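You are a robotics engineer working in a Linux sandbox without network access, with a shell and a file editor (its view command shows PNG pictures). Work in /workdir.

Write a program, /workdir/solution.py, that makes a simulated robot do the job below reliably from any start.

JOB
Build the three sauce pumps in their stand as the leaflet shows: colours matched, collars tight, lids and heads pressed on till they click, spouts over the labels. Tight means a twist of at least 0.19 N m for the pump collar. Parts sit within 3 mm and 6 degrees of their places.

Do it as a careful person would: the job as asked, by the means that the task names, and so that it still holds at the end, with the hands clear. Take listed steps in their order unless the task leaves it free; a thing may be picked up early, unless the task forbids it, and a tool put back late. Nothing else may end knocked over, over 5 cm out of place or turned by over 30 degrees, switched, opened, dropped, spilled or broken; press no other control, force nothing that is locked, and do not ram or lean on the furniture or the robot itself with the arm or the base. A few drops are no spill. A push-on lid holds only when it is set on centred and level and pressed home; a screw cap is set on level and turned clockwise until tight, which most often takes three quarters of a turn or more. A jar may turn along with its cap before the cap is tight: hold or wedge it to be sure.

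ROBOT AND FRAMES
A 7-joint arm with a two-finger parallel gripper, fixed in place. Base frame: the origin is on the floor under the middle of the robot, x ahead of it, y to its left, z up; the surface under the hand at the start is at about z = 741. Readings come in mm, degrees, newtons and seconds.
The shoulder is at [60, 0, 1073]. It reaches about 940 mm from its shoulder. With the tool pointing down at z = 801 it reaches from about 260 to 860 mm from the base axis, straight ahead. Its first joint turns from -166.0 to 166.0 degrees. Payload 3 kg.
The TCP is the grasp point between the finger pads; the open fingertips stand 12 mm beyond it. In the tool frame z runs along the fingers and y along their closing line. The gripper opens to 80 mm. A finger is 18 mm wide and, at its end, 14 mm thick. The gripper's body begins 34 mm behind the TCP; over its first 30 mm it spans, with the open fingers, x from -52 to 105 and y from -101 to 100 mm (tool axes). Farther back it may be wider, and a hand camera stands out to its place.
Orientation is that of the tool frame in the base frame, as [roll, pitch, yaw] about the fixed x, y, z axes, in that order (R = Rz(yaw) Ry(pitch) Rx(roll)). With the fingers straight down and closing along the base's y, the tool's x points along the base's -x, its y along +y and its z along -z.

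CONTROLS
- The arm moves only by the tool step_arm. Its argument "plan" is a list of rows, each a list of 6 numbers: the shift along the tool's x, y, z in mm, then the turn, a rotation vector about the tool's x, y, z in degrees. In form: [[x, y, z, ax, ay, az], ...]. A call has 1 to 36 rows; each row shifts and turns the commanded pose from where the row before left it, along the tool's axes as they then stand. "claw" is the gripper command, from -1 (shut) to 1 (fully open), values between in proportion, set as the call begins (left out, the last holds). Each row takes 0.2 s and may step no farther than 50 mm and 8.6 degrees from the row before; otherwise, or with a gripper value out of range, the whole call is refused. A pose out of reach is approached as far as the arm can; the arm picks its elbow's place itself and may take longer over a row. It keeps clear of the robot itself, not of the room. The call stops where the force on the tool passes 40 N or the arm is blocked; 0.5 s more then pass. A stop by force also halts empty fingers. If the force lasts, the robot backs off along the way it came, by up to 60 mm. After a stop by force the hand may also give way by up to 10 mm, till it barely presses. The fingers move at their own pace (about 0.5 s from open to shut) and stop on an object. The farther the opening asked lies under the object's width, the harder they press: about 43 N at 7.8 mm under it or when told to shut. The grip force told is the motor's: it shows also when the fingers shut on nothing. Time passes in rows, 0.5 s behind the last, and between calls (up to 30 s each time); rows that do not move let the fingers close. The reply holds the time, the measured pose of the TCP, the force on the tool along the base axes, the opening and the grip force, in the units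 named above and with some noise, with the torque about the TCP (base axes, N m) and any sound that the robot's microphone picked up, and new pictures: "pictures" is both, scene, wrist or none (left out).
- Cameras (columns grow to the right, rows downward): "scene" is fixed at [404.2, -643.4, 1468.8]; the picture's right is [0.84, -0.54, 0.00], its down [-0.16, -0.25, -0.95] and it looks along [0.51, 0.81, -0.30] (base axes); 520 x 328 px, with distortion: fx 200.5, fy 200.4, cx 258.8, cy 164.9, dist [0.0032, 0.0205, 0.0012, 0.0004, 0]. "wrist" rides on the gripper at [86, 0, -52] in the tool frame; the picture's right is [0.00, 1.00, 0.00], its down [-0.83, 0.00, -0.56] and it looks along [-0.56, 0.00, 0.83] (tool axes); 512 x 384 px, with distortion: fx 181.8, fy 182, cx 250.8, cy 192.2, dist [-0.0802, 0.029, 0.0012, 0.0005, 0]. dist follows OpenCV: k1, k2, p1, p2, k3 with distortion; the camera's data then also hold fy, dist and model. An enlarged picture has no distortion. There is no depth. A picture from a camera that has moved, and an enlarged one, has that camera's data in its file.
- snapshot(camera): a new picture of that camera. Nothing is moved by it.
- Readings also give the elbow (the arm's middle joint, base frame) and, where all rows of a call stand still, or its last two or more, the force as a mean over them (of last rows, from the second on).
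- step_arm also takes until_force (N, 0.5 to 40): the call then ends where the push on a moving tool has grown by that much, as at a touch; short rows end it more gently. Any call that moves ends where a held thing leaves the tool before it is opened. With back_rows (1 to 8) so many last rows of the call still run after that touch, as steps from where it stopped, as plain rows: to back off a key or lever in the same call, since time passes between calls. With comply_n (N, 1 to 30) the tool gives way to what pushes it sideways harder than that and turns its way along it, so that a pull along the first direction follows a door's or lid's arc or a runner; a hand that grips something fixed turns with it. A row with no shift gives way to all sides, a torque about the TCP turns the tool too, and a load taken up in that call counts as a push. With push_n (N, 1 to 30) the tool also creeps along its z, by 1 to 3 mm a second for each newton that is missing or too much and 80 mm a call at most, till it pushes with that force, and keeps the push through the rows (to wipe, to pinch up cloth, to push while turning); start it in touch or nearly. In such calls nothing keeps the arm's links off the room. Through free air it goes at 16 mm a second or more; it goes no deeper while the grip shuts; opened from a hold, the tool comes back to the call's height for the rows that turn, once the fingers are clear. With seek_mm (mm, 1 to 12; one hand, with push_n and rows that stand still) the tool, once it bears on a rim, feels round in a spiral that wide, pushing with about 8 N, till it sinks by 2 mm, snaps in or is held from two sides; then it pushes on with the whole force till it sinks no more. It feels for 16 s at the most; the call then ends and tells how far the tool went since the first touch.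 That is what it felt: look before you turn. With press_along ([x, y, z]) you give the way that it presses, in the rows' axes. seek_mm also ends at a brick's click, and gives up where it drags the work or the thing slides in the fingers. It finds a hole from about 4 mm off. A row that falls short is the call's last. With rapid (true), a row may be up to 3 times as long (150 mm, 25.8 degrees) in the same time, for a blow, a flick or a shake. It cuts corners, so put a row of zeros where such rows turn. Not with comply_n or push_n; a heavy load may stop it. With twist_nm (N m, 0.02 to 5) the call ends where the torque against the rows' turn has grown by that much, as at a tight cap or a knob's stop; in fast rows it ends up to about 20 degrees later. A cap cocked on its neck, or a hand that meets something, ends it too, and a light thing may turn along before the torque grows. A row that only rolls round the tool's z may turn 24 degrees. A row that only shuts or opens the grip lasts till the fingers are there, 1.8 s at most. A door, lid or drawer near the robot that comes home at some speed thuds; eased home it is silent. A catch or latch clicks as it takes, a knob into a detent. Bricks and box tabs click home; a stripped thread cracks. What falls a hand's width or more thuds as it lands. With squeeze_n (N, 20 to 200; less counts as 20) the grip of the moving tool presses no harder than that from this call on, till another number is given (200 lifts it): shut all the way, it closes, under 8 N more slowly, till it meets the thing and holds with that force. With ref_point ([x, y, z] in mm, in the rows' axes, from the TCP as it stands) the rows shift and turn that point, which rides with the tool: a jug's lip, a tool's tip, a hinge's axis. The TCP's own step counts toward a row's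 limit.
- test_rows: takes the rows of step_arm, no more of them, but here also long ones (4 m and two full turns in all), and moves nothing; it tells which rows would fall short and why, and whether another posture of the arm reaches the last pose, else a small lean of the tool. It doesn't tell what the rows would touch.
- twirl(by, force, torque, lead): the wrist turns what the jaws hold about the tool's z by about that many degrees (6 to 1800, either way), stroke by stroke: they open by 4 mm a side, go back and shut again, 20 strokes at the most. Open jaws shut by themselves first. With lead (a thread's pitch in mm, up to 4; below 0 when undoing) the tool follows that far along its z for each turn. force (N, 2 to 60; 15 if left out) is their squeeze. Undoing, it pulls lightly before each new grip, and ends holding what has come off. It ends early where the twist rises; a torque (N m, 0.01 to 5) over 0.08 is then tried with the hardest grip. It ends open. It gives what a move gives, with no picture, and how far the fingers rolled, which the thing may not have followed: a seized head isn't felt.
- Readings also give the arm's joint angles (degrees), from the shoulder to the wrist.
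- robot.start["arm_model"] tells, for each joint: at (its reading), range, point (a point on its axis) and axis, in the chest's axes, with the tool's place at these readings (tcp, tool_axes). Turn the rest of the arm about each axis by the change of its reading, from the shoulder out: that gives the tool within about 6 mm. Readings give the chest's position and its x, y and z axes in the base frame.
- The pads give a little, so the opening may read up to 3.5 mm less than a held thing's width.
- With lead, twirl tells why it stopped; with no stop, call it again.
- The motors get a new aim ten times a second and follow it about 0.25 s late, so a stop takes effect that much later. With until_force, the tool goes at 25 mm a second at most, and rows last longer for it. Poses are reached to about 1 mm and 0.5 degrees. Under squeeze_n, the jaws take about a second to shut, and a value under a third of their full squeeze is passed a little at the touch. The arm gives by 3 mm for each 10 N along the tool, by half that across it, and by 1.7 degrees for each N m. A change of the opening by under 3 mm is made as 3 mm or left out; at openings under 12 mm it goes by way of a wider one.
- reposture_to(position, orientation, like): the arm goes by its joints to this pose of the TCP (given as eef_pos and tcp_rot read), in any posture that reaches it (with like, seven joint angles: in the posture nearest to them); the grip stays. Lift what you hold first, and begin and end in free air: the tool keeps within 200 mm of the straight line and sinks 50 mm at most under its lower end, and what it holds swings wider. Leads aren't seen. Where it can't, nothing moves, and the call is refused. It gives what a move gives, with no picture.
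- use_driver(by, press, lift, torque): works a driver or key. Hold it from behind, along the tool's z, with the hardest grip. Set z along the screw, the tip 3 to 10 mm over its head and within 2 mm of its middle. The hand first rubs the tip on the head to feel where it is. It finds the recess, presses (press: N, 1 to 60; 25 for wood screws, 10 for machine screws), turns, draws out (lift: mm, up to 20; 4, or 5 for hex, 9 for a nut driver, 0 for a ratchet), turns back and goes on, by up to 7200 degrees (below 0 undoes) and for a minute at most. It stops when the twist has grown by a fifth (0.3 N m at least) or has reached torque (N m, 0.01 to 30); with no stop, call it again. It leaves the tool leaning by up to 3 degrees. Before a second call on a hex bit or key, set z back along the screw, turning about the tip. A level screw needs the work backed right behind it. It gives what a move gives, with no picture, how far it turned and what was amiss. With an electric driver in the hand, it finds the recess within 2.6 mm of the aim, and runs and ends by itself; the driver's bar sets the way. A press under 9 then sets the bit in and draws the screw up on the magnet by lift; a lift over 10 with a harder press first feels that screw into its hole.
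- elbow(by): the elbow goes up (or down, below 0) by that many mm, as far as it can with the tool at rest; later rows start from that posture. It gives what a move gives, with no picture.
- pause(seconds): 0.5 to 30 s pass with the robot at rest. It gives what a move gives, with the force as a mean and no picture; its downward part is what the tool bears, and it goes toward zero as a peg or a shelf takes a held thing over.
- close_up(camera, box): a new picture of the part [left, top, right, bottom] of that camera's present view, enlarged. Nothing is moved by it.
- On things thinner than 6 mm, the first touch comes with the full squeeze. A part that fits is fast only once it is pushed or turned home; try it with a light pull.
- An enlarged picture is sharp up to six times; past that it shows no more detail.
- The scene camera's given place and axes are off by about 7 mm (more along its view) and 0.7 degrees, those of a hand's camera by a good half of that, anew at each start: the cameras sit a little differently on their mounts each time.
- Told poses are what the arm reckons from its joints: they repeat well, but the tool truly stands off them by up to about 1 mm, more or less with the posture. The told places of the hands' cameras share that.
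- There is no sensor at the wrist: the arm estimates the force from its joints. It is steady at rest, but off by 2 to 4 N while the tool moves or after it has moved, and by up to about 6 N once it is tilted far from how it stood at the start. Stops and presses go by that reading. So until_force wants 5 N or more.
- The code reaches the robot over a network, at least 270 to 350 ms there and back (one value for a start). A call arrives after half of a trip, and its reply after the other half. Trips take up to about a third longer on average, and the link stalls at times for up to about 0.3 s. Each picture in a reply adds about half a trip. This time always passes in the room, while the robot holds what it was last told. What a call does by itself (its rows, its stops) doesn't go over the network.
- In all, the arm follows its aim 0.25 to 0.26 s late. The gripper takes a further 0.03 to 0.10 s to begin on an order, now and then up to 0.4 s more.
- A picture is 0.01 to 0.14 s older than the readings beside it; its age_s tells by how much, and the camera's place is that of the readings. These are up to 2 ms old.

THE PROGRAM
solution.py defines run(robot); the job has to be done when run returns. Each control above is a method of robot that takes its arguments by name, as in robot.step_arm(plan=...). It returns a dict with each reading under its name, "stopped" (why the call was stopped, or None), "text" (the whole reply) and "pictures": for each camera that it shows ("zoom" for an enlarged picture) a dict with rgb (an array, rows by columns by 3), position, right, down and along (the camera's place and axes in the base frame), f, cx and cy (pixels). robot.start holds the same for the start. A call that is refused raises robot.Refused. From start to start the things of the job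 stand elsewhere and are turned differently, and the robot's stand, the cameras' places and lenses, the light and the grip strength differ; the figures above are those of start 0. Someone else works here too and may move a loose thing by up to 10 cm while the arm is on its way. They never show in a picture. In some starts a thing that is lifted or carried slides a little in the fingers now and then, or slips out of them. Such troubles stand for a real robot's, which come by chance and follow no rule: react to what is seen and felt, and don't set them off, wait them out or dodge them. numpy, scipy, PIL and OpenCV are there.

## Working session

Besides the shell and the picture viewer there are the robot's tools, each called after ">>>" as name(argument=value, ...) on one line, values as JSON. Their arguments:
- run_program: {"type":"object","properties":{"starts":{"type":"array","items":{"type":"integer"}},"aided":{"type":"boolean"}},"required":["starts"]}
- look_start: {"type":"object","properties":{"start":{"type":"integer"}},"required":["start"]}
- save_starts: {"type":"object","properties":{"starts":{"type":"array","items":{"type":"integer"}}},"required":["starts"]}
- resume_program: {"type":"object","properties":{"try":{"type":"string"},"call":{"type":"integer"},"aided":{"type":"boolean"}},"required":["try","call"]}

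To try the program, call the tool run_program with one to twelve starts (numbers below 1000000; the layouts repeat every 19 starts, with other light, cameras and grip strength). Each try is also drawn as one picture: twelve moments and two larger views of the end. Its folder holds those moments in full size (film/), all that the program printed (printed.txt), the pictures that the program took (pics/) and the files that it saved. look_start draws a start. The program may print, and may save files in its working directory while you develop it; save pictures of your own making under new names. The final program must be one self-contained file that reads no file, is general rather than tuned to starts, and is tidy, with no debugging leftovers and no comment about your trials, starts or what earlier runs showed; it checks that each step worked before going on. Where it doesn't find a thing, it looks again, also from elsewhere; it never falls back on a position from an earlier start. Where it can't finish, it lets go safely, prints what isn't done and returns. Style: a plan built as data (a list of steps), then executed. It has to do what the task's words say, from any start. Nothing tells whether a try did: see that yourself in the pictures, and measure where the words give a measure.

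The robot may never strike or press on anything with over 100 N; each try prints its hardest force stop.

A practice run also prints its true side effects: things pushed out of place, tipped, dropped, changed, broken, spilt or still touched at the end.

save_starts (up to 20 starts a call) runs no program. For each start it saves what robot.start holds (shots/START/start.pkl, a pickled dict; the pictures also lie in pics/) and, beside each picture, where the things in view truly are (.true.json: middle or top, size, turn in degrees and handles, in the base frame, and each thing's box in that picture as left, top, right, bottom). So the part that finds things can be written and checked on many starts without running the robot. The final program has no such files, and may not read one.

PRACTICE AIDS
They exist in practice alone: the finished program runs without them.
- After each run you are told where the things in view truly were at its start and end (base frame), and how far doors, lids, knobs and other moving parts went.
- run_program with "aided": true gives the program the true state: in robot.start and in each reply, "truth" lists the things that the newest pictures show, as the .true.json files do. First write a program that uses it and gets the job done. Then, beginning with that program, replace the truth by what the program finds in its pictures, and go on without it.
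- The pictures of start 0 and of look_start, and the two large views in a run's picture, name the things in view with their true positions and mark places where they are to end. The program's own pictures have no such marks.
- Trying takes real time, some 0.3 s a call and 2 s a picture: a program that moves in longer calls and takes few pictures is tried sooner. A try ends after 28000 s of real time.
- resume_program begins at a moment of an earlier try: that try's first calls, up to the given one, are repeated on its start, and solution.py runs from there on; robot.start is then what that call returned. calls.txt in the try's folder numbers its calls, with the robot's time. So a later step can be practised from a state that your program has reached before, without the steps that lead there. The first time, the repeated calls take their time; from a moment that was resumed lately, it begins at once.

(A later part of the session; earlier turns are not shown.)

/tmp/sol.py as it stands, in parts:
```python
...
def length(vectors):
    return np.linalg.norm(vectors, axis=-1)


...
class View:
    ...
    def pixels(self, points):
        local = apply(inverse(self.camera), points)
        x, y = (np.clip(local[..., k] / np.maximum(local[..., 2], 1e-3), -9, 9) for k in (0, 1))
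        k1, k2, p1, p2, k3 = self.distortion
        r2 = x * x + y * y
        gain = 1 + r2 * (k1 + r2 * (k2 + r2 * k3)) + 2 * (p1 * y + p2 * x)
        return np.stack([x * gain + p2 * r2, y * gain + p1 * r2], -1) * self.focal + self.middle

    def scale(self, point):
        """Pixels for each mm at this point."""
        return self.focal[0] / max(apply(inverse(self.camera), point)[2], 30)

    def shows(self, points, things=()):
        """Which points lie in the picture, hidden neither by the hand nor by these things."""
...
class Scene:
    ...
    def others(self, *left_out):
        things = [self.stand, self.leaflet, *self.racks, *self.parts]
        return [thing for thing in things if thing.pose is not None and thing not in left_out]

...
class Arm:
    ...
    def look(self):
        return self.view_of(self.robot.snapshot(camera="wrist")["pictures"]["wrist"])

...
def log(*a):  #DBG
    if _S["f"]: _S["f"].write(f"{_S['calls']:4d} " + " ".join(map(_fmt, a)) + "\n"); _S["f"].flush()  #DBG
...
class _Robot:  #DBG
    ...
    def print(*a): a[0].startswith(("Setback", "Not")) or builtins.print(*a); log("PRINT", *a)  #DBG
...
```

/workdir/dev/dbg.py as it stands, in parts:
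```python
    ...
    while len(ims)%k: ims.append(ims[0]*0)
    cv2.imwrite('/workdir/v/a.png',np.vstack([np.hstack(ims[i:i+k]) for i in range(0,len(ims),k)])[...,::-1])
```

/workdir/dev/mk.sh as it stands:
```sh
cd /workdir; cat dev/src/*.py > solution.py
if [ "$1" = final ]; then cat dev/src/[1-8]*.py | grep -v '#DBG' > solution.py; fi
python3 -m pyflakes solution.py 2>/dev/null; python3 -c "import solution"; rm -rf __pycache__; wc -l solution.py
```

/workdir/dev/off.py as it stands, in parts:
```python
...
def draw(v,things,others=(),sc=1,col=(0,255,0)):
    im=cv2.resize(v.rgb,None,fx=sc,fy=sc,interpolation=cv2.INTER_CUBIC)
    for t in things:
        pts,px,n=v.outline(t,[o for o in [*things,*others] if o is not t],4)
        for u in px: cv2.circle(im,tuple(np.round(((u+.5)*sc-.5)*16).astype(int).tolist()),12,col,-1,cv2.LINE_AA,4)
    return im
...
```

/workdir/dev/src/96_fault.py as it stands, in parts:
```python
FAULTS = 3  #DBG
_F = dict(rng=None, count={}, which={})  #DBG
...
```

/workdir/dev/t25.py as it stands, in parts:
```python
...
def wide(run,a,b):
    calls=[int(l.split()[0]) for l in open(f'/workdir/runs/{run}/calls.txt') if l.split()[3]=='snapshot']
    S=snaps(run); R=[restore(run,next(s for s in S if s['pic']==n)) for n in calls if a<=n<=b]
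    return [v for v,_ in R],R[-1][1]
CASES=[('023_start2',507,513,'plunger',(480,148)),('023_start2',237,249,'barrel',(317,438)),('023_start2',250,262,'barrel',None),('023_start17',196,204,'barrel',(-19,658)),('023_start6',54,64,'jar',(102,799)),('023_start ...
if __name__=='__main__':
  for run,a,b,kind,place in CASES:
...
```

>>> run_program(starts=[0,3,5,7,8,11,14,15], aided=true)

```text
start 0: the program ran to its end; ended at 1614 s after 969 calls; force stops 0; side effects: none; picture: runs/026_start0/film.png
truly, at the start (base frame, mm): sauce stand middle [507.0, 514.0, 764.0], turned -50.0 degrees; tomato jar middle [84.0, 757.0, 788.0], turned 56.0 degrees; pump barrel middle [54.0, 562.0, 797.0], turned 150.0 degrees; pump plunger middle [392.0, 244.0, 793.0], turned -37.0 degrees; mustard jar middle [314.0, 806.0, 788.0], turned 168.0 degrees; pump barrel middle [174.0, 633.0, 797.0], turned 91.0 degrees; pump plunger middle [440.0, 208.0, 793.0], turned -37.0 degrees; barbecue jar middle [229.0, 702.0, 788.0], turned -146.0 degrees; pump barrel middle [216.0, 369.0, 797.0], turned 142.0 degrees; pump plunger middle [489.0, 172.0, 793.0], turned -37.0 degrees; tomato jar lid middle [658.0, 62.0, 753.0], turned 112.0 degrees; pump collar middle [343.0, 688.0, 753.0], turned -16.0 degrees; tomato pump head middle [498.0, 323.0, 752.0], turned -58.0 degrees; mustard jar lid middle [639.0, 216.0, 753.0], turned 149.0 degrees; pump collar middle [374.0, 444.0, 753.0], turned 47.0 degrees; mustard pump head middle [731.0, 293.0, 752.0], turned 92.0 degrees
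truly, at the end (base frame, mm): sauce stand middle [507.0, 515.0, 764.0], turned -50.0 degrees; tomato jar middle [437.0, 601.0, 794.0], turned -167.0 degrees; mustard jar middle [508.0, 516.0, 794.0], turned 7.0 degrees; barbecue jar middle [578.0, 432.0, 794.0], turned -52.0 degrees; tomato jar lid middle [437.0, 601.0, 848.0], turned -21.0 degrees; pump collar middle [508.0, 516.0, 861.0], turned 170.0 degrees; tomato pump head middle [700.0, 277.0, 752.0], turned 138.0 degrees; mustard jar lid middle [508.0, 516.0, 848.0], turned -12.0 degrees; pump collar middle [578.0, 432.0, 861.0], turned -139.0 degrees; mustard pump head middle [491.0, 501.0, 906.0], turned -50.0 degrees; barbecue jar lid middle [578.0, 432.0, 848.0], turned 64.0 degrees; pump collar middle [437.0, 601.0, 861.0], turned 29.0 degrees; barbecue pump head middle [560.0, 418.0, 906.0], turned -51.0 degrees; plunger drying block middle [440.0, 208.0, 756.0], turned -37.0 degrees; sauce pump leaflet middle [672.0, 655.0, 873.0], turned -53.0 degrees

start 3: the program ran to its end; ended at 1125 s after 653 calls; force stops 0; side effects: none; picture: runs/026_start3/film.png
truly, at the start (base frame, mm): sauce stand middle [659.0, 140.0, 768.0], turned 80.0 degrees; tomato jar middle [597.0, 619.0, 792.0], turned -118.0 degrees; pump barrel middle [439.0, 462.0, 807.0], turned -94.0 degrees; pump plunger middle [415.0, -9.0, 797.0], turned -92.0 degrees; mustard jar middle [532.0, 344.0, 792.0], turned 159.0 degrees; pump barrel middle [423.0, 545.0, 802.0], turned 79.0 degrees; pump plunger middle [413.0, -69.0, 797.0], turned -92.0 degrees; barbecue jar middle [668.0, 421.0, 792.0], turned -19.0 degrees; pump barrel middle [492.0, 538.0, 802.0], turned 115.0 degrees; pump plunger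 middle [411.0, -129.0, 797.0], turned -92.0 degrees; tomato jar lid middle [521.0, -158.0, 757.0], turned -76.0 degrees; pump collar middle [489.0, -43.0, 757.0], turned -97.0 degrees; tomato pump head middle [424.0, 109.0, 756.0], turned 82.0 degrees; mustard jar lid middle [662.0, -120.0, 757.0], turned -121.0 degrees; pump collar middle [506.0, 194.0, 757.0], turned 97.0 degrees; mustard pump head middle [333.0, -10.0, 756.0], turned -27.0 degrees
truly, at the end (base frame, mm): sauce stand middle [660.0, 140.0, 768.0], turned 80.0 degrees; tomato jar middle [640.0, 32.0, 798.0], turned -37.0 degrees; pump plunger middle [679.0, 249.0, 863.0], turned 80.0 degrees; mustard jar middle [606.0, 359.0, 782.0], turned 82.0 degrees; pump plunger middle [413.0, -69.0, 797.0], turned -92.0 degrees; barbecue jar middle [679.0, 249.0, 798.0], turned 151.0 degrees; pump barrel middle [492.0, 538.0, 802.0], turned 115.0 degrees; pump plunger middle [640.0, 32.0, 863.0], turned 94.0 degrees; tomato jar lid middle [640.0, 32.0, 852.0], turned 125.0 degrees; pump collar middle [489.0, -43.0, 757.0], turned -97.0 degrees; tomato pump head middle [663.0, 28.0, 911.0], turned 80.0 degrees; mustard jar lid middle [662.0, -120.0, 757.0], turned -121.0 degrees; pump collar middle [679.0, 249.0, 865.0], turned -159.0 degrees; mustard pump head middle [333.0, -10.0, 756.0], turned -27.0 degrees; barbecue jar lid middle [679.0, 249.0, 852.0], turned 159.0 degrees; pump collar middle [640.0, 32.0, 865.0], turned -21.0 degrees

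start 5: the program ran to its end; ended at 2212 s after 1326 calls; force stops 0; side effects: none; picture: runs/026_start5/film.png
truly, at the start (base frame, mm): sauce stand middle [514.0, 469.0, 764.0], turned -52.0 degrees; tomato jar middle [232.0, 761.0, 788.0], turned 138.0 degrees; pump barrel middle [144.0, 715.0, 798.0], turned -53.0 degrees; pump plunger middle [457.0, 185.0, 793.0], turned -42.0 degrees; mustard jar middle [332.0, 520.0, 788.0], turned 28.0 degrees; pump barrel middle [265.0, 360.0, 798.0], turned 39.0 degrees; pump plunger middle [502.0, 145.0, 793.0], turned -42.0 degrees; barbecue jar middle [396.0, 782.0, 788.0], turned -34.0 degrees; pump barrel middle [217.0, 415.0, 798.0], turned -99.0 degrees; pump plunger middle [547.0, 105.0, 793.0], turned -42.0 degrees; tomato jar lid middle [589.0, 205.0, 753.0], turned 43.0 degrees; pump collar middle [649.0, 508.0, 753.0], turned 66.0 degrees; tomato pump head middle [415.0, 397.0, 752.0], turned -78.0 degrees; mustard jar lid middle [716.0, 306.0, 753.0], turned -94.0 degrees; pump collar middle [515.0, 686.0, 753.0], turned -152.0 degrees; mustard pump head middle [598.0, 5.0, 752.0], turned 119.0 degrees
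truly, at the end (base frame, mm): sauce stand middle [515.0, 470.0, 764.0], turned -52.0 degrees; tomato jar middle [448.0, 557.0, 794.0], turned 83.0 degrees; pump barrel middle [448.0, 556.0, 813.0], turned -75.0 degrees; pump plunger middle [583.0, 383.0, 859.0], turned 108.0 degrees; mustard jar middle [515.0, 470.0, 794.0], turned 7.0 degrees; pump plunger middle [502.0, 145.0, 793.0], turned -42.0 degrees; barbecue jar middle [583.0, 384.0, 794.0], turned -169.0 degrees; pump barrel middle [217.0, 415.0, 798.0], turned -99.0 degrees; pump plunger middle [449.0, 556.0, 859.0], turned 8.0 degrees; tomato jar lid middle [448.0, 557.0, 848.0], turned 7.0 degrees; pump collar middle [631.0, 520.0, 753.0], turned 71.0 degrees; tomato pump head middle [415.0, 397.0, 752.0], turned -78.0 degrees; mustard jar lid middle [662.0, 490.0, 757.0], turned -60.0 degrees; pump collar middle [583.0, 384.0, 861.0], turned 99.0 degrees; mustard pump head middle [598.0, 5.0, 752.0], turned 119.0 degrees; barbecue jar lid middle [583.0, 384.0, 848.0], turned -127.0 degrees

start 7: the program ran to its end; ended at 1196 s after 545 calls; force stops 0; side effects: none; picture: runs/026_start7/film.png
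truly, at the start (base frame, mm): sauce stand middle [506.0, 376.0, 762.0], turned -45.0 degrees; tomato jar middle [193.0, 536.0, 786.0], turned -126.0 degrees; pump barrel middle [258.0, 238.0, 795.0], turned -175.0 degrees; pump plunger middle [491.0, 90.0, 791.0], turned -43.0 degrees; mustard jar middle [213.0, 741.0, 786.0], turned -25.0 degrees; pump barrel middle [400.0, 679.0, 795.0], turned -21.0 degrees; pump plunger middle [534.0, 49.0, 791.0], turned -43.0 degrees; barbecue jar middle [318.0, 566.0, 786.0], turned -42.0 degrees; pump barrel middle [267.0, 361.0, 795.0], turned 96.0 degrees; pump plunger middle [578.0, 8.0, 791.0], turned -43.0 degrees; tomato jar lid middle [611.0, 112.0, 751.0], turned 51.0 degrees; pump collar middle [548.0, 484.0, 751.0], turned 118.0 degrees; tomato pump head middle [261.0, 472.0, 750.0], turned 116.0 degrees; mustard jar lid middle [810.0, 328.0, 751.0], turned -82.0 degrees; pump collar middle [342.0, 336.0, 751.0], turned 17.0 degrees; mustard pump head middle [360.0, 182.0, 750.0], turned -126.0 degrees
truly, at the end (base frame, mm): sauce stand middle [506.0, 376.0, 762.0], turned -45.0 degrees; tomato jar middle [428.0, 454.0, 792.0], turned -156.0 degrees; pump barrel middle [258.0, 238.0, 795.0], turned -175.0 degrees; pump plunger middle [491.0, 90.0, 791.0], turned -43.0 degrees; mustard jar middle [509.0, 361.0, 816.0], turned -59.0 degrees; pump barrel middle [400.0, 679.0, 795.0], turned -21.0 degrees; pump plunger middle [534.0, 49.0, 791.0], turned -43.0 degrees; barbecue jar middle [243.0, 629.0, 786.0], turned -18.0 degrees; pump barrel middle [267.0, 361.0, 795.0], turned 96.0 degrees; pump plunger middle [578.0, 8.0, 791.0], turned -43.0 degrees; tomato jar lid middle [562.0, 266.0, 797.0], turned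 75.0 degrees; pump collar middle [548.0, 484.0, 751.0], turned 118.0 degrees; tomato pump head middle [261.0, 472.0, 750.0], turned 116.0 degrees; mustard jar lid middle [810.0, 328.0, 751.0], turned -82.0 degrees; pump collar middle [342.0, 336.0, 751.0], turned 17.0 degrees; mustard pump head middle [360.0, 182.0, 750.0], turned -126.0 degrees

start 8: the program ran to its end; ended at 1160 s after 723 calls; force stops 0; side effects: none; picture: runs/026_start8/film.png
truly, at the start (base frame, mm): sauce stand middle [395.0, 496.0, 772.0], turned -39.0 degrees; tomato jar middle [35.0, 753.0, 796.0], turned 18.0 degrees; pump barrel middle [278.0, 406.0, 805.0], turned 178.0 degrees; pump plunger middle [438.0, 192.0, 801.0], turned -55.0 degrees; mustard jar middle [89.0, 621.0, 796.0], turned -39.0 degrees; pump barrel middle [378.0, 705.0, 805.0], turned -60.0 degrees; pump plunger middle [472.0, 142.0, 801.0], turned -55.0 degrees; barbecue jar middle [182.0, 676.0, 796.0], turned -52.0 degrees; pump barrel middle [267.0, 800.0, 805.0], turned -150.0 degrees; pump plunger middle [506.0, 93.0, 801.0], turned -55.0 degrees; tomato jar lid middle [568.0, 239.0, 761.0], turned -46.0 degrees; pump collar middle [485.0, 572.0, 761.0], turned 26.0 degrees; tomato pump head middle [196.0, 342.0, 760.0], turned 68.0 degrees; mustard jar lid middle [687.0, 423.0, 761.0], turned -22.0 degrees; pump collar middle [467.0, 310.0, 761.0], turned -33.0 degrees; mustard pump head middle [371.0, 278.0, 760.0], turned 150.0 degrees
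truly, at the end (base frame, mm): sauce stand middle [396.0, 496.0, 772.0], turned -39.0 degrees; tomato jar middle [310.0, 567.0, 802.0], turned -9.0 degrees; pump barrel middle [481.0, 428.0, 821.0], turned -18.0 degrees; pump plunger middle [480.0, 428.0, 867.0], turned 140.0 degrees; mustard jar middle [396.0, 497.0, 802.0], turned -168.0 degrees; pump plunger middle [396.0, 497.0, 867.0], turned -79.0 degrees; barbecue jar middle [481.0, 428.0, 802.0], turned 90.0 degrees; pump barrel middle [267.0, 800.0, 805.0], turned -150.0 degrees; pump plunger middle [506.0, 93.0, 801.0], turned -55.0 degrees; tomato jar lid middle [306.0, 346.0, 761.0], turned 107.0 degrees; pump collar middle [481.0, 428.0, 869.0], turned 46.0 degrees; tomato pump head middle [196.0, 342.0, 760.0], turned 68.0 degrees; mustard jar lid middle [396.0, 497.0, 856.0], turned -88.0 degrees; pump collar middle [396.0, 497.0, 869.0], turned -94.0 degrees; mustard pump head middle [381.0, 479.0, 914.0], turned -39.0 degrees; barbecue jar lid middle [481.0, 428.0, 856.0], turned -120.0 degrees

start 11: the program ran to its end; ended at 2718 s after 1506 calls; force stops 0; side effects: none; picture: runs/026_start11/film.png
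truly, at the start (base frame, mm): sauce stand middle [486.0, 496.0, 770.0], turned -41.0 degrees; tomato jar middle [205.0, 834.0, 794.0], turned -25.0 degrees; pump barrel middle [124.0, 660.0, 803.0], turned 71.0 degrees; pump plunger middle [455.0, 259.0, 799.0], turned -36.0 degrees; mustard jar middle [18.0, 666.0, 794.0], turned -128.0 degrees; pump barrel middle [204.0, 610.0, 803.0], turned 126.0 degrees; pump plunger middle [504.0, 224.0, 799.0], turned -36.0 degrees; barbecue jar middle [276.0, 663.0, 794.0], turned -145.0 degrees; pump barrel middle [345.0, 727.0, 803.0], turned 0.0 degrees; pump plunger middle [553.0, 189.0, 799.0], turned -36.0 degrees; tomato jar lid middle [658.0, 237.0, 759.0], turned -40.0 degrees; pump collar middle [281.0, 523.0, 759.0], turned 46.0 degrees; tomato pump head middle [461.0, 370.0, 757.0], turned -131.0 degrees; mustard jar lid middle [745.0, 378.0, 759.0], turned -66.0 degrees; pump collar middle [341.0, 416.0, 759.0], turned 126.0 degrees; mustard pump head middle [340.0, 311.0, 757.0], turned -91.0 degrees
truly, at the end (base frame, mm): sauce stand middle [486.0, 496.0, 770.0], turned -41.0 degrees; tomato jar middle [402.0, 569.0, 800.0], turned 7.0 degrees; pump barrel middle [567.0, 423.0, 819.0], turned -162.0 degrees; pump plunger middle [568.0, 423.0, 865.0], turned -13.0 degrees; mustard jar middle [331.0, 937.0, 784.0], turned -106.0 degrees; pump barrel middle [500.0, 564.0, 802.0], turned 144.0 degrees; pump plunger middle [504.0, 224.0, 799.0], turned -36.0 degrees; barbecue jar middle [568.0, 423.0, 800.0], turned -171.0 degrees; pump barrel middle [402.0, 569.0, 819.0], turned -13.0 degrees; pump plunger middle [503.0, 501.0, 785.0], turned 42.0 degrees; tomato jar lid middle [402.0, 569.0, 854.0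], turned 8.0 degrees; pump collar middle [281.0, 523.0, 759.0], turned 46.0 degrees; tomato pump head middle [462.0, 367.0, 757.0], turned -133.0 degrees; mustard jar lid middle [745.0, 378.0, 759.0], turned -66.0 degrees; pump collar middle [479.0, 389.0, 767.0], turned 103.0 degrees; mustard pump head middle [340.0, 311.0, 757.0], turned -91.0 degrees

start 14: the program ran to its end; ended at 1407 s after 947 calls; force stops 0; side effects: none; picture: runs/026_start14/film.png
truly, at the start (base frame, mm): sauce stand middle [493.0, 441.0, 755.0], turned -42.0 degrees; tomato jar middle [162.0, 752.0, 779.0], turned -99.0 degrees; pump barrel middle [122.0, 608.0, 788.0], turned -58.0 degrees; pump plunger middle [509.0, 194.0, 784.0], turned -39.0 degrees; mustard jar middle [48.0, 666.0, 779.0], turned 87.0 degrees; pump barrel middle [135.0, 415.0, 788.0], turned -1.0 degrees; pump plunger middle [556.0, 156.0, 784.0], turned -39.0 degrees; barbecue jar middle [296.0, 628.0, 779.0], turned 33.0 degrees; pump barrel middle [422.0, 724.0, 788.0], turned 159.0 degrees; pump plunger middle [603.0, 119.0, 784.0], turned -39.0 degrees; tomato jar lid middle [718.0, 11.0, 744.0], turned -128.0 degrees; pump collar middle [609.0, 533.0, 744.0], turned 42.0 degrees; tomato pump head middle [375.0, 384.0, 743.0], turned -80.0 degrees; mustard jar lid middle [715.0, 270.0, 744.0], turned -143.0 degrees; pump collar middle [544.0, 592.0, 744.0], turned 156.0 degrees; mustard pump head middle [536.0, 84.0, 743.0], turned 50.0 degrees
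truly, at the end (base frame, mm): sauce stand middle [494.0, 441.0, 755.0], turned -42.0 degrees; tomato jar middle [412.0, 513.0, 785.0], turned 50.0 degrees; pump plunger middle [575.0, 368.0, 850.0], turned 125.0 degrees; mustard jar middle [495.0, 442.0, 785.0], turned -178.0 degrees; pump plunger middle [495.0, 443.0, 850.0], turned 161.0 degrees; barbecue jar middle [576.0, 369.0, 785.0], turned 159.0 degrees; pump plunger middle [413.0, 512.0, 850.0], turned 166.0 degrees; tomato jar lid middle [412.0, 513.0, 839.0], turned 96.0 degrees; pump collar middle [495.0, 442.0, 852.0], turned 92.0 degrees; tomato pump head middle [397.0, 495.0, 898.0], turned -42.0 degrees; mustard jar lid middle [495.0, 442.0, 839.0], turned 71.0 degrees; pump collar middle [412.0, 513.0, 852.0], turned 1.0 degrees; mustard pump head middle [480.0, 425.0, 897.0], turned -42.0 degrees; barbecue jar lid middle [576.0, 369.0, 839.0], turned 87.0 degrees; pump collar middle [576.0, 369.0, 852.0], turned -146.0 degrees; barbecue pump head middle [559.0, 351.0, 898.0], turned -42.0 degrees
The three pumps are built.

start 15: the program ran to its end; ended at 1783 s after 873 calls; force stops 0; side effects: none; picture: runs/026_start15/film.png
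truly, at the start (base frame, mm): sauce stand middle [532.0, 488.0, 764.0], turned -48.0 degrees; tomato jar middle [396.0, 844.0, 788.0], turned 63.0 degrees; pump barrel middle [309.0, 549.0, 797.0], turned 46.0 degrees; pump plunger middle [465.0, 196.0, 793.0], turned -35.0 degrees; mustard jar middle [270.0, 699.0, 788.0], turned -76.0 degrees; pump barrel middle [126.0, 723.0, 797.0], turned 115.0 degrees; pump plunger middle [515.0, 161.0, 793.0], turned -35.0 degrees; barbecue jar middle [569.0, 628.0, 788.0], turned 145.0 degrees; pump barrel middle [298.0, 611.0, 797.0], turned 132.0 degrees; pump plunger middle [564.0, 127.0, 793.0], turned -35.0 degrees; tomato jar lid middle [665.0, 173.0, 753.0], turned -37.0 degrees; pump collar middle [406.0, 464.0, 753.0], turned -71.0 degrees; tomato pump head middle [317.0, 352.0, 752.0], turned -140.0 degrees; mustard jar lid middle [692.0, 318.0, 753.0], turned 129.0 degrees; pump collar middle [470.0, 326.0, 753.0], turned -87.0 degrees; mustard pump head middle [589.0, 259.0, 752.0], turned -129.0 degrees
truly, at the end (base frame, mm): sauce stand middle [532.0, 488.0, 764.0], turned -48.0 degrees; tomato jar middle [459.0, 571.0, 794.0], turned -72.0 degrees; pump barrel middle [532.0, 489.0, 813.0], turned 29.0 degrees; pump plunger middle [465.0, 196.0, 793.0], turned -35.0 degrees; mustard jar middle [533.0, 488.0, 794.0], turned -124.0 degrees; pump barrel middle [126.0, 723.0, 797.0], turned 115.0 degrees; pump plunger middle [506.0, 313.0, 748.0], turned -49.0 degrees; barbecue jar middle [741.0, 491.0, 779.0], turned 40.0 degrees; pump plunger middle [460.0, 571.0, 859.0], turned 171.0 degrees; tomato jar lid middle [459.0, 571.0, 848.0], turned -171.0 degrees; pump collar middle [459.0, 571.0, 861.0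], turned 95.0 degrees; tomato pump head middle [442.0, 556.0, 907.0], turned -49.0 degrees; mustard jar lid middle [533.0, 488.0, 848.0], turned 52.0 degrees; pump collar middle [470.0, 330.0, 753.0], turned -88.0 degrees; mustard pump head middle [589.0, 259.0, 752.0], turned -129.0 degrees; barbecue jar lid middle [822.0, 230.0, 753.0], turned 48.0 degrees
```

```bash
cd /workdir/dev && sed -i 's/^FAULTS = 3/FAULTS = 0/' src/96_fault.py && sh mk.sh; cat > rep2.sh <<'EOF'
for d in /workdir/runs/$1_*; do echo "== $(basename $d)"; awk '/STEP/{s=$4" "$5} (/PRINT/&&!/Not done|Setback: the held/){n=$1; $1=""; $2=""; sub(/Setback: /,""); sub(/ +/,""); if ($0==last) c++; else { if (c>1) printf "x%d", c; c=1; if (s!=ls) printf "\n  %s: ", s; else printf "; "; printf "%d %s", n, substr($0,1,62)}; last=$0; ls=s} END{if (c>1) printf "x%d", c; print ""}' $d/log.txt | sed -E 's/(the )?(tomato|mustard|barbecue) (jar|lid|head)/\3/g; s/there is no room to grip/NOROOM/g; s/needs a new grip/regrip/g; s/FAULT drop/DROP/g' | grep -v '^$'; done
EOF
sh rep2.sh 026
```

```text
1915 solution.py
== 026_start0
  jar: 88 DROP jar 4 [267.5 687.3 875.1]; 122 jar regrip
  lid: 189 DROP lid 13 [577.5 428.9 874.2]
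  barrel barbecue: 279 DROP barrel 12 [396.9 536.8 884.2]
  plunger barbecue: 353 DROP plunger 9 [553.2 403.7 920.6]; 426 the plunger regrip
  collar mustard: 539 DROP collar 2 [346.7 688.1 846.1]
  head: 730 DROP head 1 [510.0 328.3 809.1]; 736 NOROOM headx6; 865 head doesn't go inx3
== 026_start11
  jar: 89 DROP jar 14 [424.5 543.9 879.6]; 114 jar is nowhere to be seenx9
  lid: 369 DROP lid 0 [780.0 139.9 778.8]
  barrel barbecue: 442 DROP barrel 11 [442.0 512.2 897.3]
  plunger tomato: 515 DROP plunger 12 [453.2 504.7 889.7]; 538 the plunger is nowhere to be seenx9
  collar barbecue: 747 DROP collar 4 [339.3 414.8 926.9]; 830 NOROOM the collar; 901 the collar is nowhere to be seenx4; 1215 NOROOM the collar; 1287 the collar is nowhere to be seenx3
== 026_start14
  jar: 53 DROP jar 13 [411.4 514.0 834.5]
  lid: 153 stopped in row 4: the held thing left the tool; the commanded ; 168 DROP lid 7 [750.0 176.2 867.1]; 228 lid doesn't go in
  barrel mustard: 268 DROP barrel 2 [122.3 606.7 838.0]
  plunger barbecue: 358 DROP plunger 8 [566.5 336.6 911.8]
  collar barbecue: 586 DROP collar 2 [280.3 520.5 837.7]; 669 the collar is nowhere to be seen; 754 the collar regrip
  head: 893 DROP head 7 [474.5 315.2 923.2]; 947 The three pumps are built.
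== 026_start15
  jar: 59 DROP jar 4 [579.1 588.6 874.9]; 91 jar is nowhere to be seenx9
  lid: 362 DROP lid 5 [653.9 225.0 875.3]
  barrel mustard: 432 DROP barrel 0 [306.9 549.4 773.4]
  plunger mustard: 486 DROP plunger 9 [547.0 371.1 920.4]; 514 the fingers missed the plungerx3; 543 NOROOM the plungerx2; 640 the plunger is nowhere to be seen; 663 NOROOM the plungerx3
  head: 837 stopped in row 4: the held thing left the tool; the commanded 
== 026_start3
  jar: 71 DROP jar 2 [533.8 344.8 845.2]; 81 NOROOM jarx4; 137 the arm fell short of its aimx5
  lid: 178 DROP lid 2 [522.3 -157.6 845.3]
  barrel tomato: 233 DROP barrel 10 [602.9 228.5 878.9]
  plunger tomato: 292 DROP plunger 1 [410.9 -128.9 818.0]
  collar barbecue: 435 DROP collar 0 [507.0 194.1 777.1]; 481 the collar regrip
  head: 587 DROP head 6 [463.0 104.0 925.6]
== 026_start5
  jar: 60 DROP jar 9 [403.7 612.7 875.8]; 70 NOROOM jar; 103 jar regrip
  lid: 208 DROP lid 7 [606.9 410.6 875.5]; 242 the fingers missed lidx9
  barrel tomato: 369 DROP barrel 0 [145.7 714.3 773.4]
  plunger barbecue: 440 DROP plunger 10 [585.2 384.1 920.8]
  collar tomato: 450 NOROOM the collar; 522 the collar is nowhere to be seen; 540 NOROOM the collarx2; 684 the collar is nowhere to be seen
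  collar barbecue: 696 DROP collar 8 [428.5 602.3 921.5]
  collar tomato: 1027 the collar is nowhere to be seenx5
== 026_start7
  jar: 73 DROP jar 14 [494.2 410.5 872.4]; 98 jar is nowhere to be seenx4
  jar: 180 the stand is not where it wasx5; 195 stopped in row 15: the held thing left the tool; the commanded
  jar: 236 jar is nowhere to be seenx5
  jar: 328 the stand is not where it wasx5
  lid: 360 DROP lid 7 [567.3 262.8 872.3]; 382 lid is nowhere to be seenx9
== 026_start8
  jar: 73 DROP jar 9 [235.1 639.2 882.7]
  lid: 150 DROP lid 9 [459.1 437.9 883.4]; 171 lid is nowhere to be seenx9
  barrel mustard: 374 DROP barrel 1 [377.4 704.5 815.2]
  plunger mustard: 427 DROP plunger 13 [393.5 499.1 896.0]
```

```bash
cd /workdir/dev && cat > look.py <<'EOF'
# look.py run first last x y z ... : the best wide view of a place among these calls
from t25 import *
def crop(run,a,b,p,r=130):
    V,sc=wide(run,a,b); p=np.array(p,float)
    v=min((v for v in V if v.shows(p[None])[0]),key=lambda v:length(v.eye-p)); c=v.pixels(p); h=r*v.scale(p)
    M=np.array([[200/h,0,200-c[0]*200/h],[0,200/h,160-c[1]*200/h]]); im=cv2.warpAffine(v.rgb,M,(400,320),flags=cv2.INTER_CUBIC)
    cv2.putText(im,run,(4,16),0,.55,(0,255,255),2); return im
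def sheet(ims,k=4):
    while len(ims)%k: ims.append(ims[0]*0)
    cv2.imwrite('/workdir/v/a.png',np.vstack([np.hstack(ims[i:i+k]) for i in range(0,len(ims),k)])[...,::-1])
C26=[('026_start15',60,91,'jar',(741,491,779)),('026_start3',72,81,'jar',(606,359,782)),('026_start7',74,98,'jar',(509,361,816)),('026_start7',361,382,'lid',(562,266,797)),
('026_start8',151,171,'lid',(306,346,761)),('026_start5',209,242,'lid',(662,490,757)),('026_start15',487,514,'plunger',(506,313,748)),('026_start11',748,830,'collar',(479,389,767)),
('026_start0',731,736,'head',(500,330,752)),('026_start0',800,865,'head',(500,330,752)),('026_start11',90,114,'jar',(331,837,784)),('026_start5',441,450,'collar',(631,520,753))]
if __name__=='__main__': sheet([crop(r,a,b,p) for r,a,b,k,p in C26])
EOF
python3 look.py
```

```text
(no output)
```

View /workdir/v/a.png

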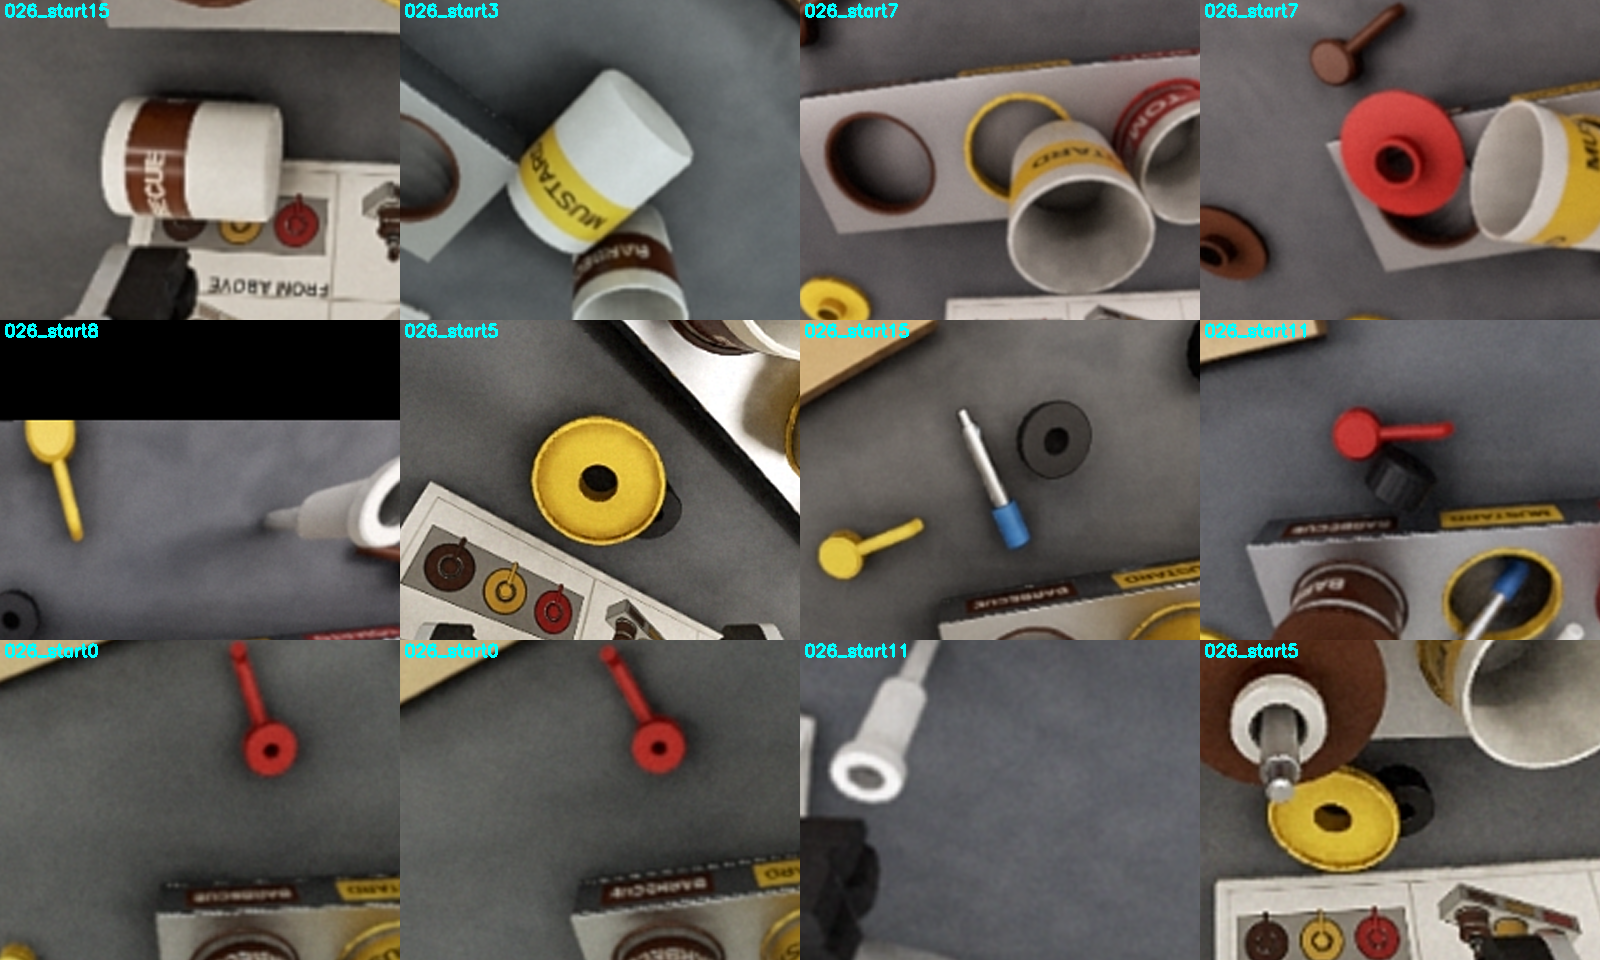

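```bash
cd /workdir/dev && p(){ awk -v a=$2 -v b=$3 '$1>=a&&$1<=b' ../runs/026_start$1/log.txt | grep -Ev "${4:-NOTHING}|elbow" | cut -c1-130; echo; }; p 15 59 91 true; p 15 505 545 "true|confirm"; p 3 72 81 true; p 3 128 137 "true|verify"; awk '$1>=133&&$1<=137' ../runs/026_start3/moves.txt | cut -c1-250; p 8 150 171 true; p 0 730 742 true;  p 0 755 790 "lower"
```

```text
  59 PRINT FAULT drop barbecue jar 4 [579.1 588.6 874.9]
  60    > step_arm ['heard: thud'] 16.40
  61 PRINT Setback: the held thing left the tool
  69 verify 0.60 0.27 [720.0 509.3 771.9] 133.15
  70 verify 0.47 0.44 [760.8 465.6 779.7] 89.59
  71 verify 0.43 0.16 [742.7 502.9 765.9] 116.25
  72 verify 0.40 0.29 [728.2 505.0 779.7] 121.23
  91 PRINT Setback: the barbecue jar is nowhere to be seen

 512 closed 0.00 [-2.4 1.8 0.8]
 514 PRINT Setback: the fingers missed the plunger
 515 grasp 85.49 6.32 1 [518.5 33.3 764.5 43.3 -4.4 29.3]
 519 grasp 65.34 4.47 1 [520.0 33.5 767.7 193.8 30.5 1.0]
 527 closed 0.00 [-2.4 2.2 0.4]
 529 PRINT Setback: the fingers missed the plunger
 530 grasp 68.60 2.47 1 [517.0 33.8 768.2 193.6 31.7 -5.3]
 540 closed 0.00 [-1.6 -0.2 4.5]
 542 PRINT Setback: the fingers missed the plunger
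 543 PRINT Setback: there is no room to grip the plunger
 544 STEP install plunger barbecue
 544 STEP install plunger mustard

  72    > step_arm ['heard: thud'] 15.60
  73 PRINT Setback: the held thing left the tool
  81 verify 0.95 0.92 [606.4 358.9 783.3] 90.04
  81 PRINT Setback: there is no room to grip the mustard jar

 131 grasp 40.84 19.44 1 [684.1 31.1 791.5 -38.9 -32.7 26.3]
 134 confirm True [559.0 366.7 783.4] [-0.34 1.0] 90.23
 135    > step_arm ['out of reach, approached as far as the arm can: row 22 (row 22: the arm is stretched; short by 6.0 mm and 0.0
 136 confirm True [559.2 366.2 783.4] [0.24 -0.53] 90.23
 137 PRINT Setback: the arm fell short of its aim

135 step_arm 25 {'until_force': 7.0} 308.6 [638.0, 385.1, 835.6] [-138.2, 0.0, 171.8] F[-0.6, -0.2, 0.0] T[0.06, -0.24, 0.12] 79.9 q[45.5, 79.9, -13.7, 25.0, -14.0, 107.2, 47.0]
137 step_arm 1 {'claw': 1.0} 310.3 [638.0, 384.9, 834.9] [-138.0, -0.1, 172.2] F[-0.1, 1.2, -0.7] T[-0.1, -0.22, 0.13] 79.9 q[46.2, 77.5, -14.2, 29.8, -13.8, 105.0, 47.1]
 150 PRINT FAULT drop tomato lid 9 [459.1 437.9 883.4]
 152 PRINT Setback: the held thing left the tool
 171 PRINT Setback: the tomato lid is nowhere to be seen

 730 PRINT FAULT drop tomato head 1 [510.0 328.3 809.1]
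 732 PRINT Setback: the held thing left the tool
 736 verify 0.90 0.95 [436.1 323.2 751.1] 180.00
 736 PRINT Setback: there is no room to grip the tomato head
 740 verify 0.94 0.94 [436.0 323.3 751.1] 180.00
 740 PRINT Setback: there is no room to grip the tomato head

 757 closed 28.50 [-1.3 -0.4 4.0]
 759 grip 1 0.96 [-0.9 -0.1 15.5] [-0.83 -0.13 0.12] [1.3 -1.7 1.3]
 761 grip 1 0.96 [-0.8 -0.2 15.5] [0.12 -0.05 -0.05] [0.10 -0.07 0.04]
 761 pump mustard lid 0.82 [-0.5 2.4 0.1] 95.12
 761 pump plunger 0.80 [0.42 -0.21 -0.04] 72.13 0.29
 761 pump collar 0.89 [-0.37 -0.67 -0.40] 107.51 0.05
 761       true mustard jar [507.0, 516.0] [747.0, 842.0] yaw 6.00 tilt 0
 761       true pump barrel [508.0, 516.0] [757.0, 870.0] yaw 139.00 tilt 0
 761       true pump plunger [508.0, 515.0] [813.0, 906.0] yaw 167.00 tilt 0
 761       true pump collar [507.0, 516.0] [849.0, 874.0] yaw 169.00 tilt 0
 761       true mustard jar lid [507.0, 516.0] [836.0, 861.0] yaw -12.00 tilt 0
 761       true mustard pump head [490.0, 500.0] [931.0, 956.0] yaw -50.00 tilt 2
 765    > step_arm ['heard: snap'] 28.50
 765 press 22 [-0.01 0.80 -0.08] [-1.3 -0.6 4.6] True
 767 STEP install barbecue head barbecue
 767 grasp 1.25 21.00 1 [467.9 53.2 755.1 52.6 0.0 -0.0]
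 771 confirm True [339.7 374.3 740.1] [-0.04 -0.54] 0.00
 773 confirm True [339.6 374.6 740.1] [-0.11 0.23] 0.00
 776 closed 28.80 [-0.8 0.0 1.7]
 778 grip 1 0.95 [-0.2 0.1 15.0] [-0.77 0.12 0.35] [-0.46 -1.1 -0.21]
 780 grip 1 0.96 [-0.3 0.2 15.0] [-0.07 0.10 0.03] [-0.88 -0.70 -0.02]
 780 pump barbecue lid 0.85 [0.08 0.65 0.04] 94.82
 780 pump plunger 0.71 [-0.14 0.46 -0.08] 71.82 0.13
 780 pump collar 0.70 [-0.45 -0.04 0.60] 108.45 0.11
 780       true pump barrel [578.0, 433.0] [757.0, 870.0] yaw -82.00 tilt 0
 780       true pump plunger [578.0, 433.0] [813.0, 906.0] yaw 165.00 tilt 0
 780       true barbecue jar [577.0, 432.0] [747.0, 842.0] yaw -53.00 tilt 0
 780       true pump collar [577.0, 432.0] [849.0, 874.0] yaw -140.00 tilt 0
 784    > step_arm ['heard: snap'] 28.50
 784 press 22 [0.77 -0.87 -0.09] [-0.9 -0.2 2.0] True
 786 STEP aim_spout tomato head tomato
 786 STEP aim_spout mustard head mustard
 788 pump mustard lid 0.88 [0.07 -1.0 -0.04] 95.08
 788 pump collar 0.85 [0.38 0.47 -0.10] 107.37 0.09
 788 pump mustard head 0.60 [0.09 -0.09 0.36] 155.32 0.00
 789 spout 0.90 -8.70
 789       true mustard jar [508.0, 516.0] [747.0, 842.0] yaw 7.00 tilt 0
 789       true pump barrel [508.0, 516.0] [757.0, 870.0] yaw 140.00 tilt 0
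 789       true pump plunger [508.0, 516.0] [813.0, 906.0] yaw 167.00 tilt 0
 789       true pump collar [508.0, 516.0] [849.0, 874.0] yaw 170.00 tilt 0
 789       true mustard jar lid [508.0, 516.0] [836.0, 861.0] yaw -12.00 tilt 0
 789       true mustard pump head [488.0, 504.0] [894.0, 918.0] yaw -59.00 tilt 1
```

```bash
cd /workdir/dev && p(){ awk -v a=$2 -v b=$3 '$1>=a&&$1<=b' ../runs/026_start$1/log.txt | grep -Ev "${4:-NOTHING}|elbow" | cut -c1-130; echo; }; p 8 171 230 true | head -12;  p 0 812 850 "lower|pump [cpb]|jar|confirm"; p 15 486 512 "true"; python3 - <<'EOF'
from look import *
V,sc=wide('026_start8',151,171); print(len(V))
ims=[cv2.resize(draw(v,[t for t in sc.others() if t.kind in('head','barrel')]),(400,300)) for v in V[:8]]
sheet(ims)
EOF
```

```text
 171 PRINT Setback: the tomato lid is nowhere to be seen
 191 PRINT Setback: the tomato lid is nowhere to be seen
 210 PRINT Setback: the tomato lid is nowhere to be seen
 229 PRINT Setback: the tomato lid is nowhere to be seen
 230 STEP install mustard lid mustard
 230 grasp 0.00 25.00 1 [756.9 34.0 772.3 -0.0 0.0 -0.0]

 813 verify 0.91 0.94 [436.5 324.1 751.1] 0.00
 813 grasp 0.25 21.27 1 [518.9 41.5 755.1 -10.8 0.0 -0.0]
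 816       true tomato pump head [436.0, 323.0] [741.0, 763.0] yaw 150.00 tilt 180
 818       true tomato pump head [436.0, 323.0] [741.0, 763.0] yaw 150.00 tilt 180
 821 closed 29.10 [-1.4 -0.2 1.8]
 823 grip 132 0.62 [3.8 -0.3 13.4] [3.5 -0.3 -2.1] [0.8 6.2 -5.6]
 825 grip 132 0.58 [3.6 -0.3 13.7] [-0.23 0.04 0.30] [-0.09 0.31 0.62]
 825 pump tomato lid 0.93 [0.39 0.76 -0.34] 94.73
 825       true tomato pump head [419.0, 586.0] [924.0, 954.0] yaw 127.00 tilt 174

 486 PRINT FAULT drop plunger 9 [547.0 371.1 920.4]
 487    > step_arm ['heard: thud'] 23.90
 488 PRINT Setback: the held thing left the tool
 492 verify 0.28 0.15 [519.9 330.7 787.8] 0.00
 493 verify 0.26 0.17 [531.8 338.0 787.8] 0.00
 498 verify 0.32 0.40 [517.8 317.4 787.8] 180.00
 499 verify 0.28 0.47 [521.0 328.8 787.8] 0.00
 500 verify 0.27 0.45 [522.9 327.6 787.8] 180.00
 501 verify 0.60 0.59 [508.7 309.7 746.9] 90.93
 502 verify 0.53 0.37 [540.5 361.4 732.4] 119.56
 503 verify 0.50 0.27 [514.5 312.1 731.0] 108.51
 504 verify 0.46 0.22 [521.9 319.2 724.7] 148.32
 504 grasp 80.37 1.09 1 [519.2 33.4 766.9 194.2 29.1 7.4]
 507 confirm True [531.1 349.8 747.6] [-2.6 0.6] 90.93
 509 confirm True [530.4 350.0 747.6] [-0.72 0.22] 90.93
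 512 closed 0.00 [-2.4 1.8 0.8]

9
```

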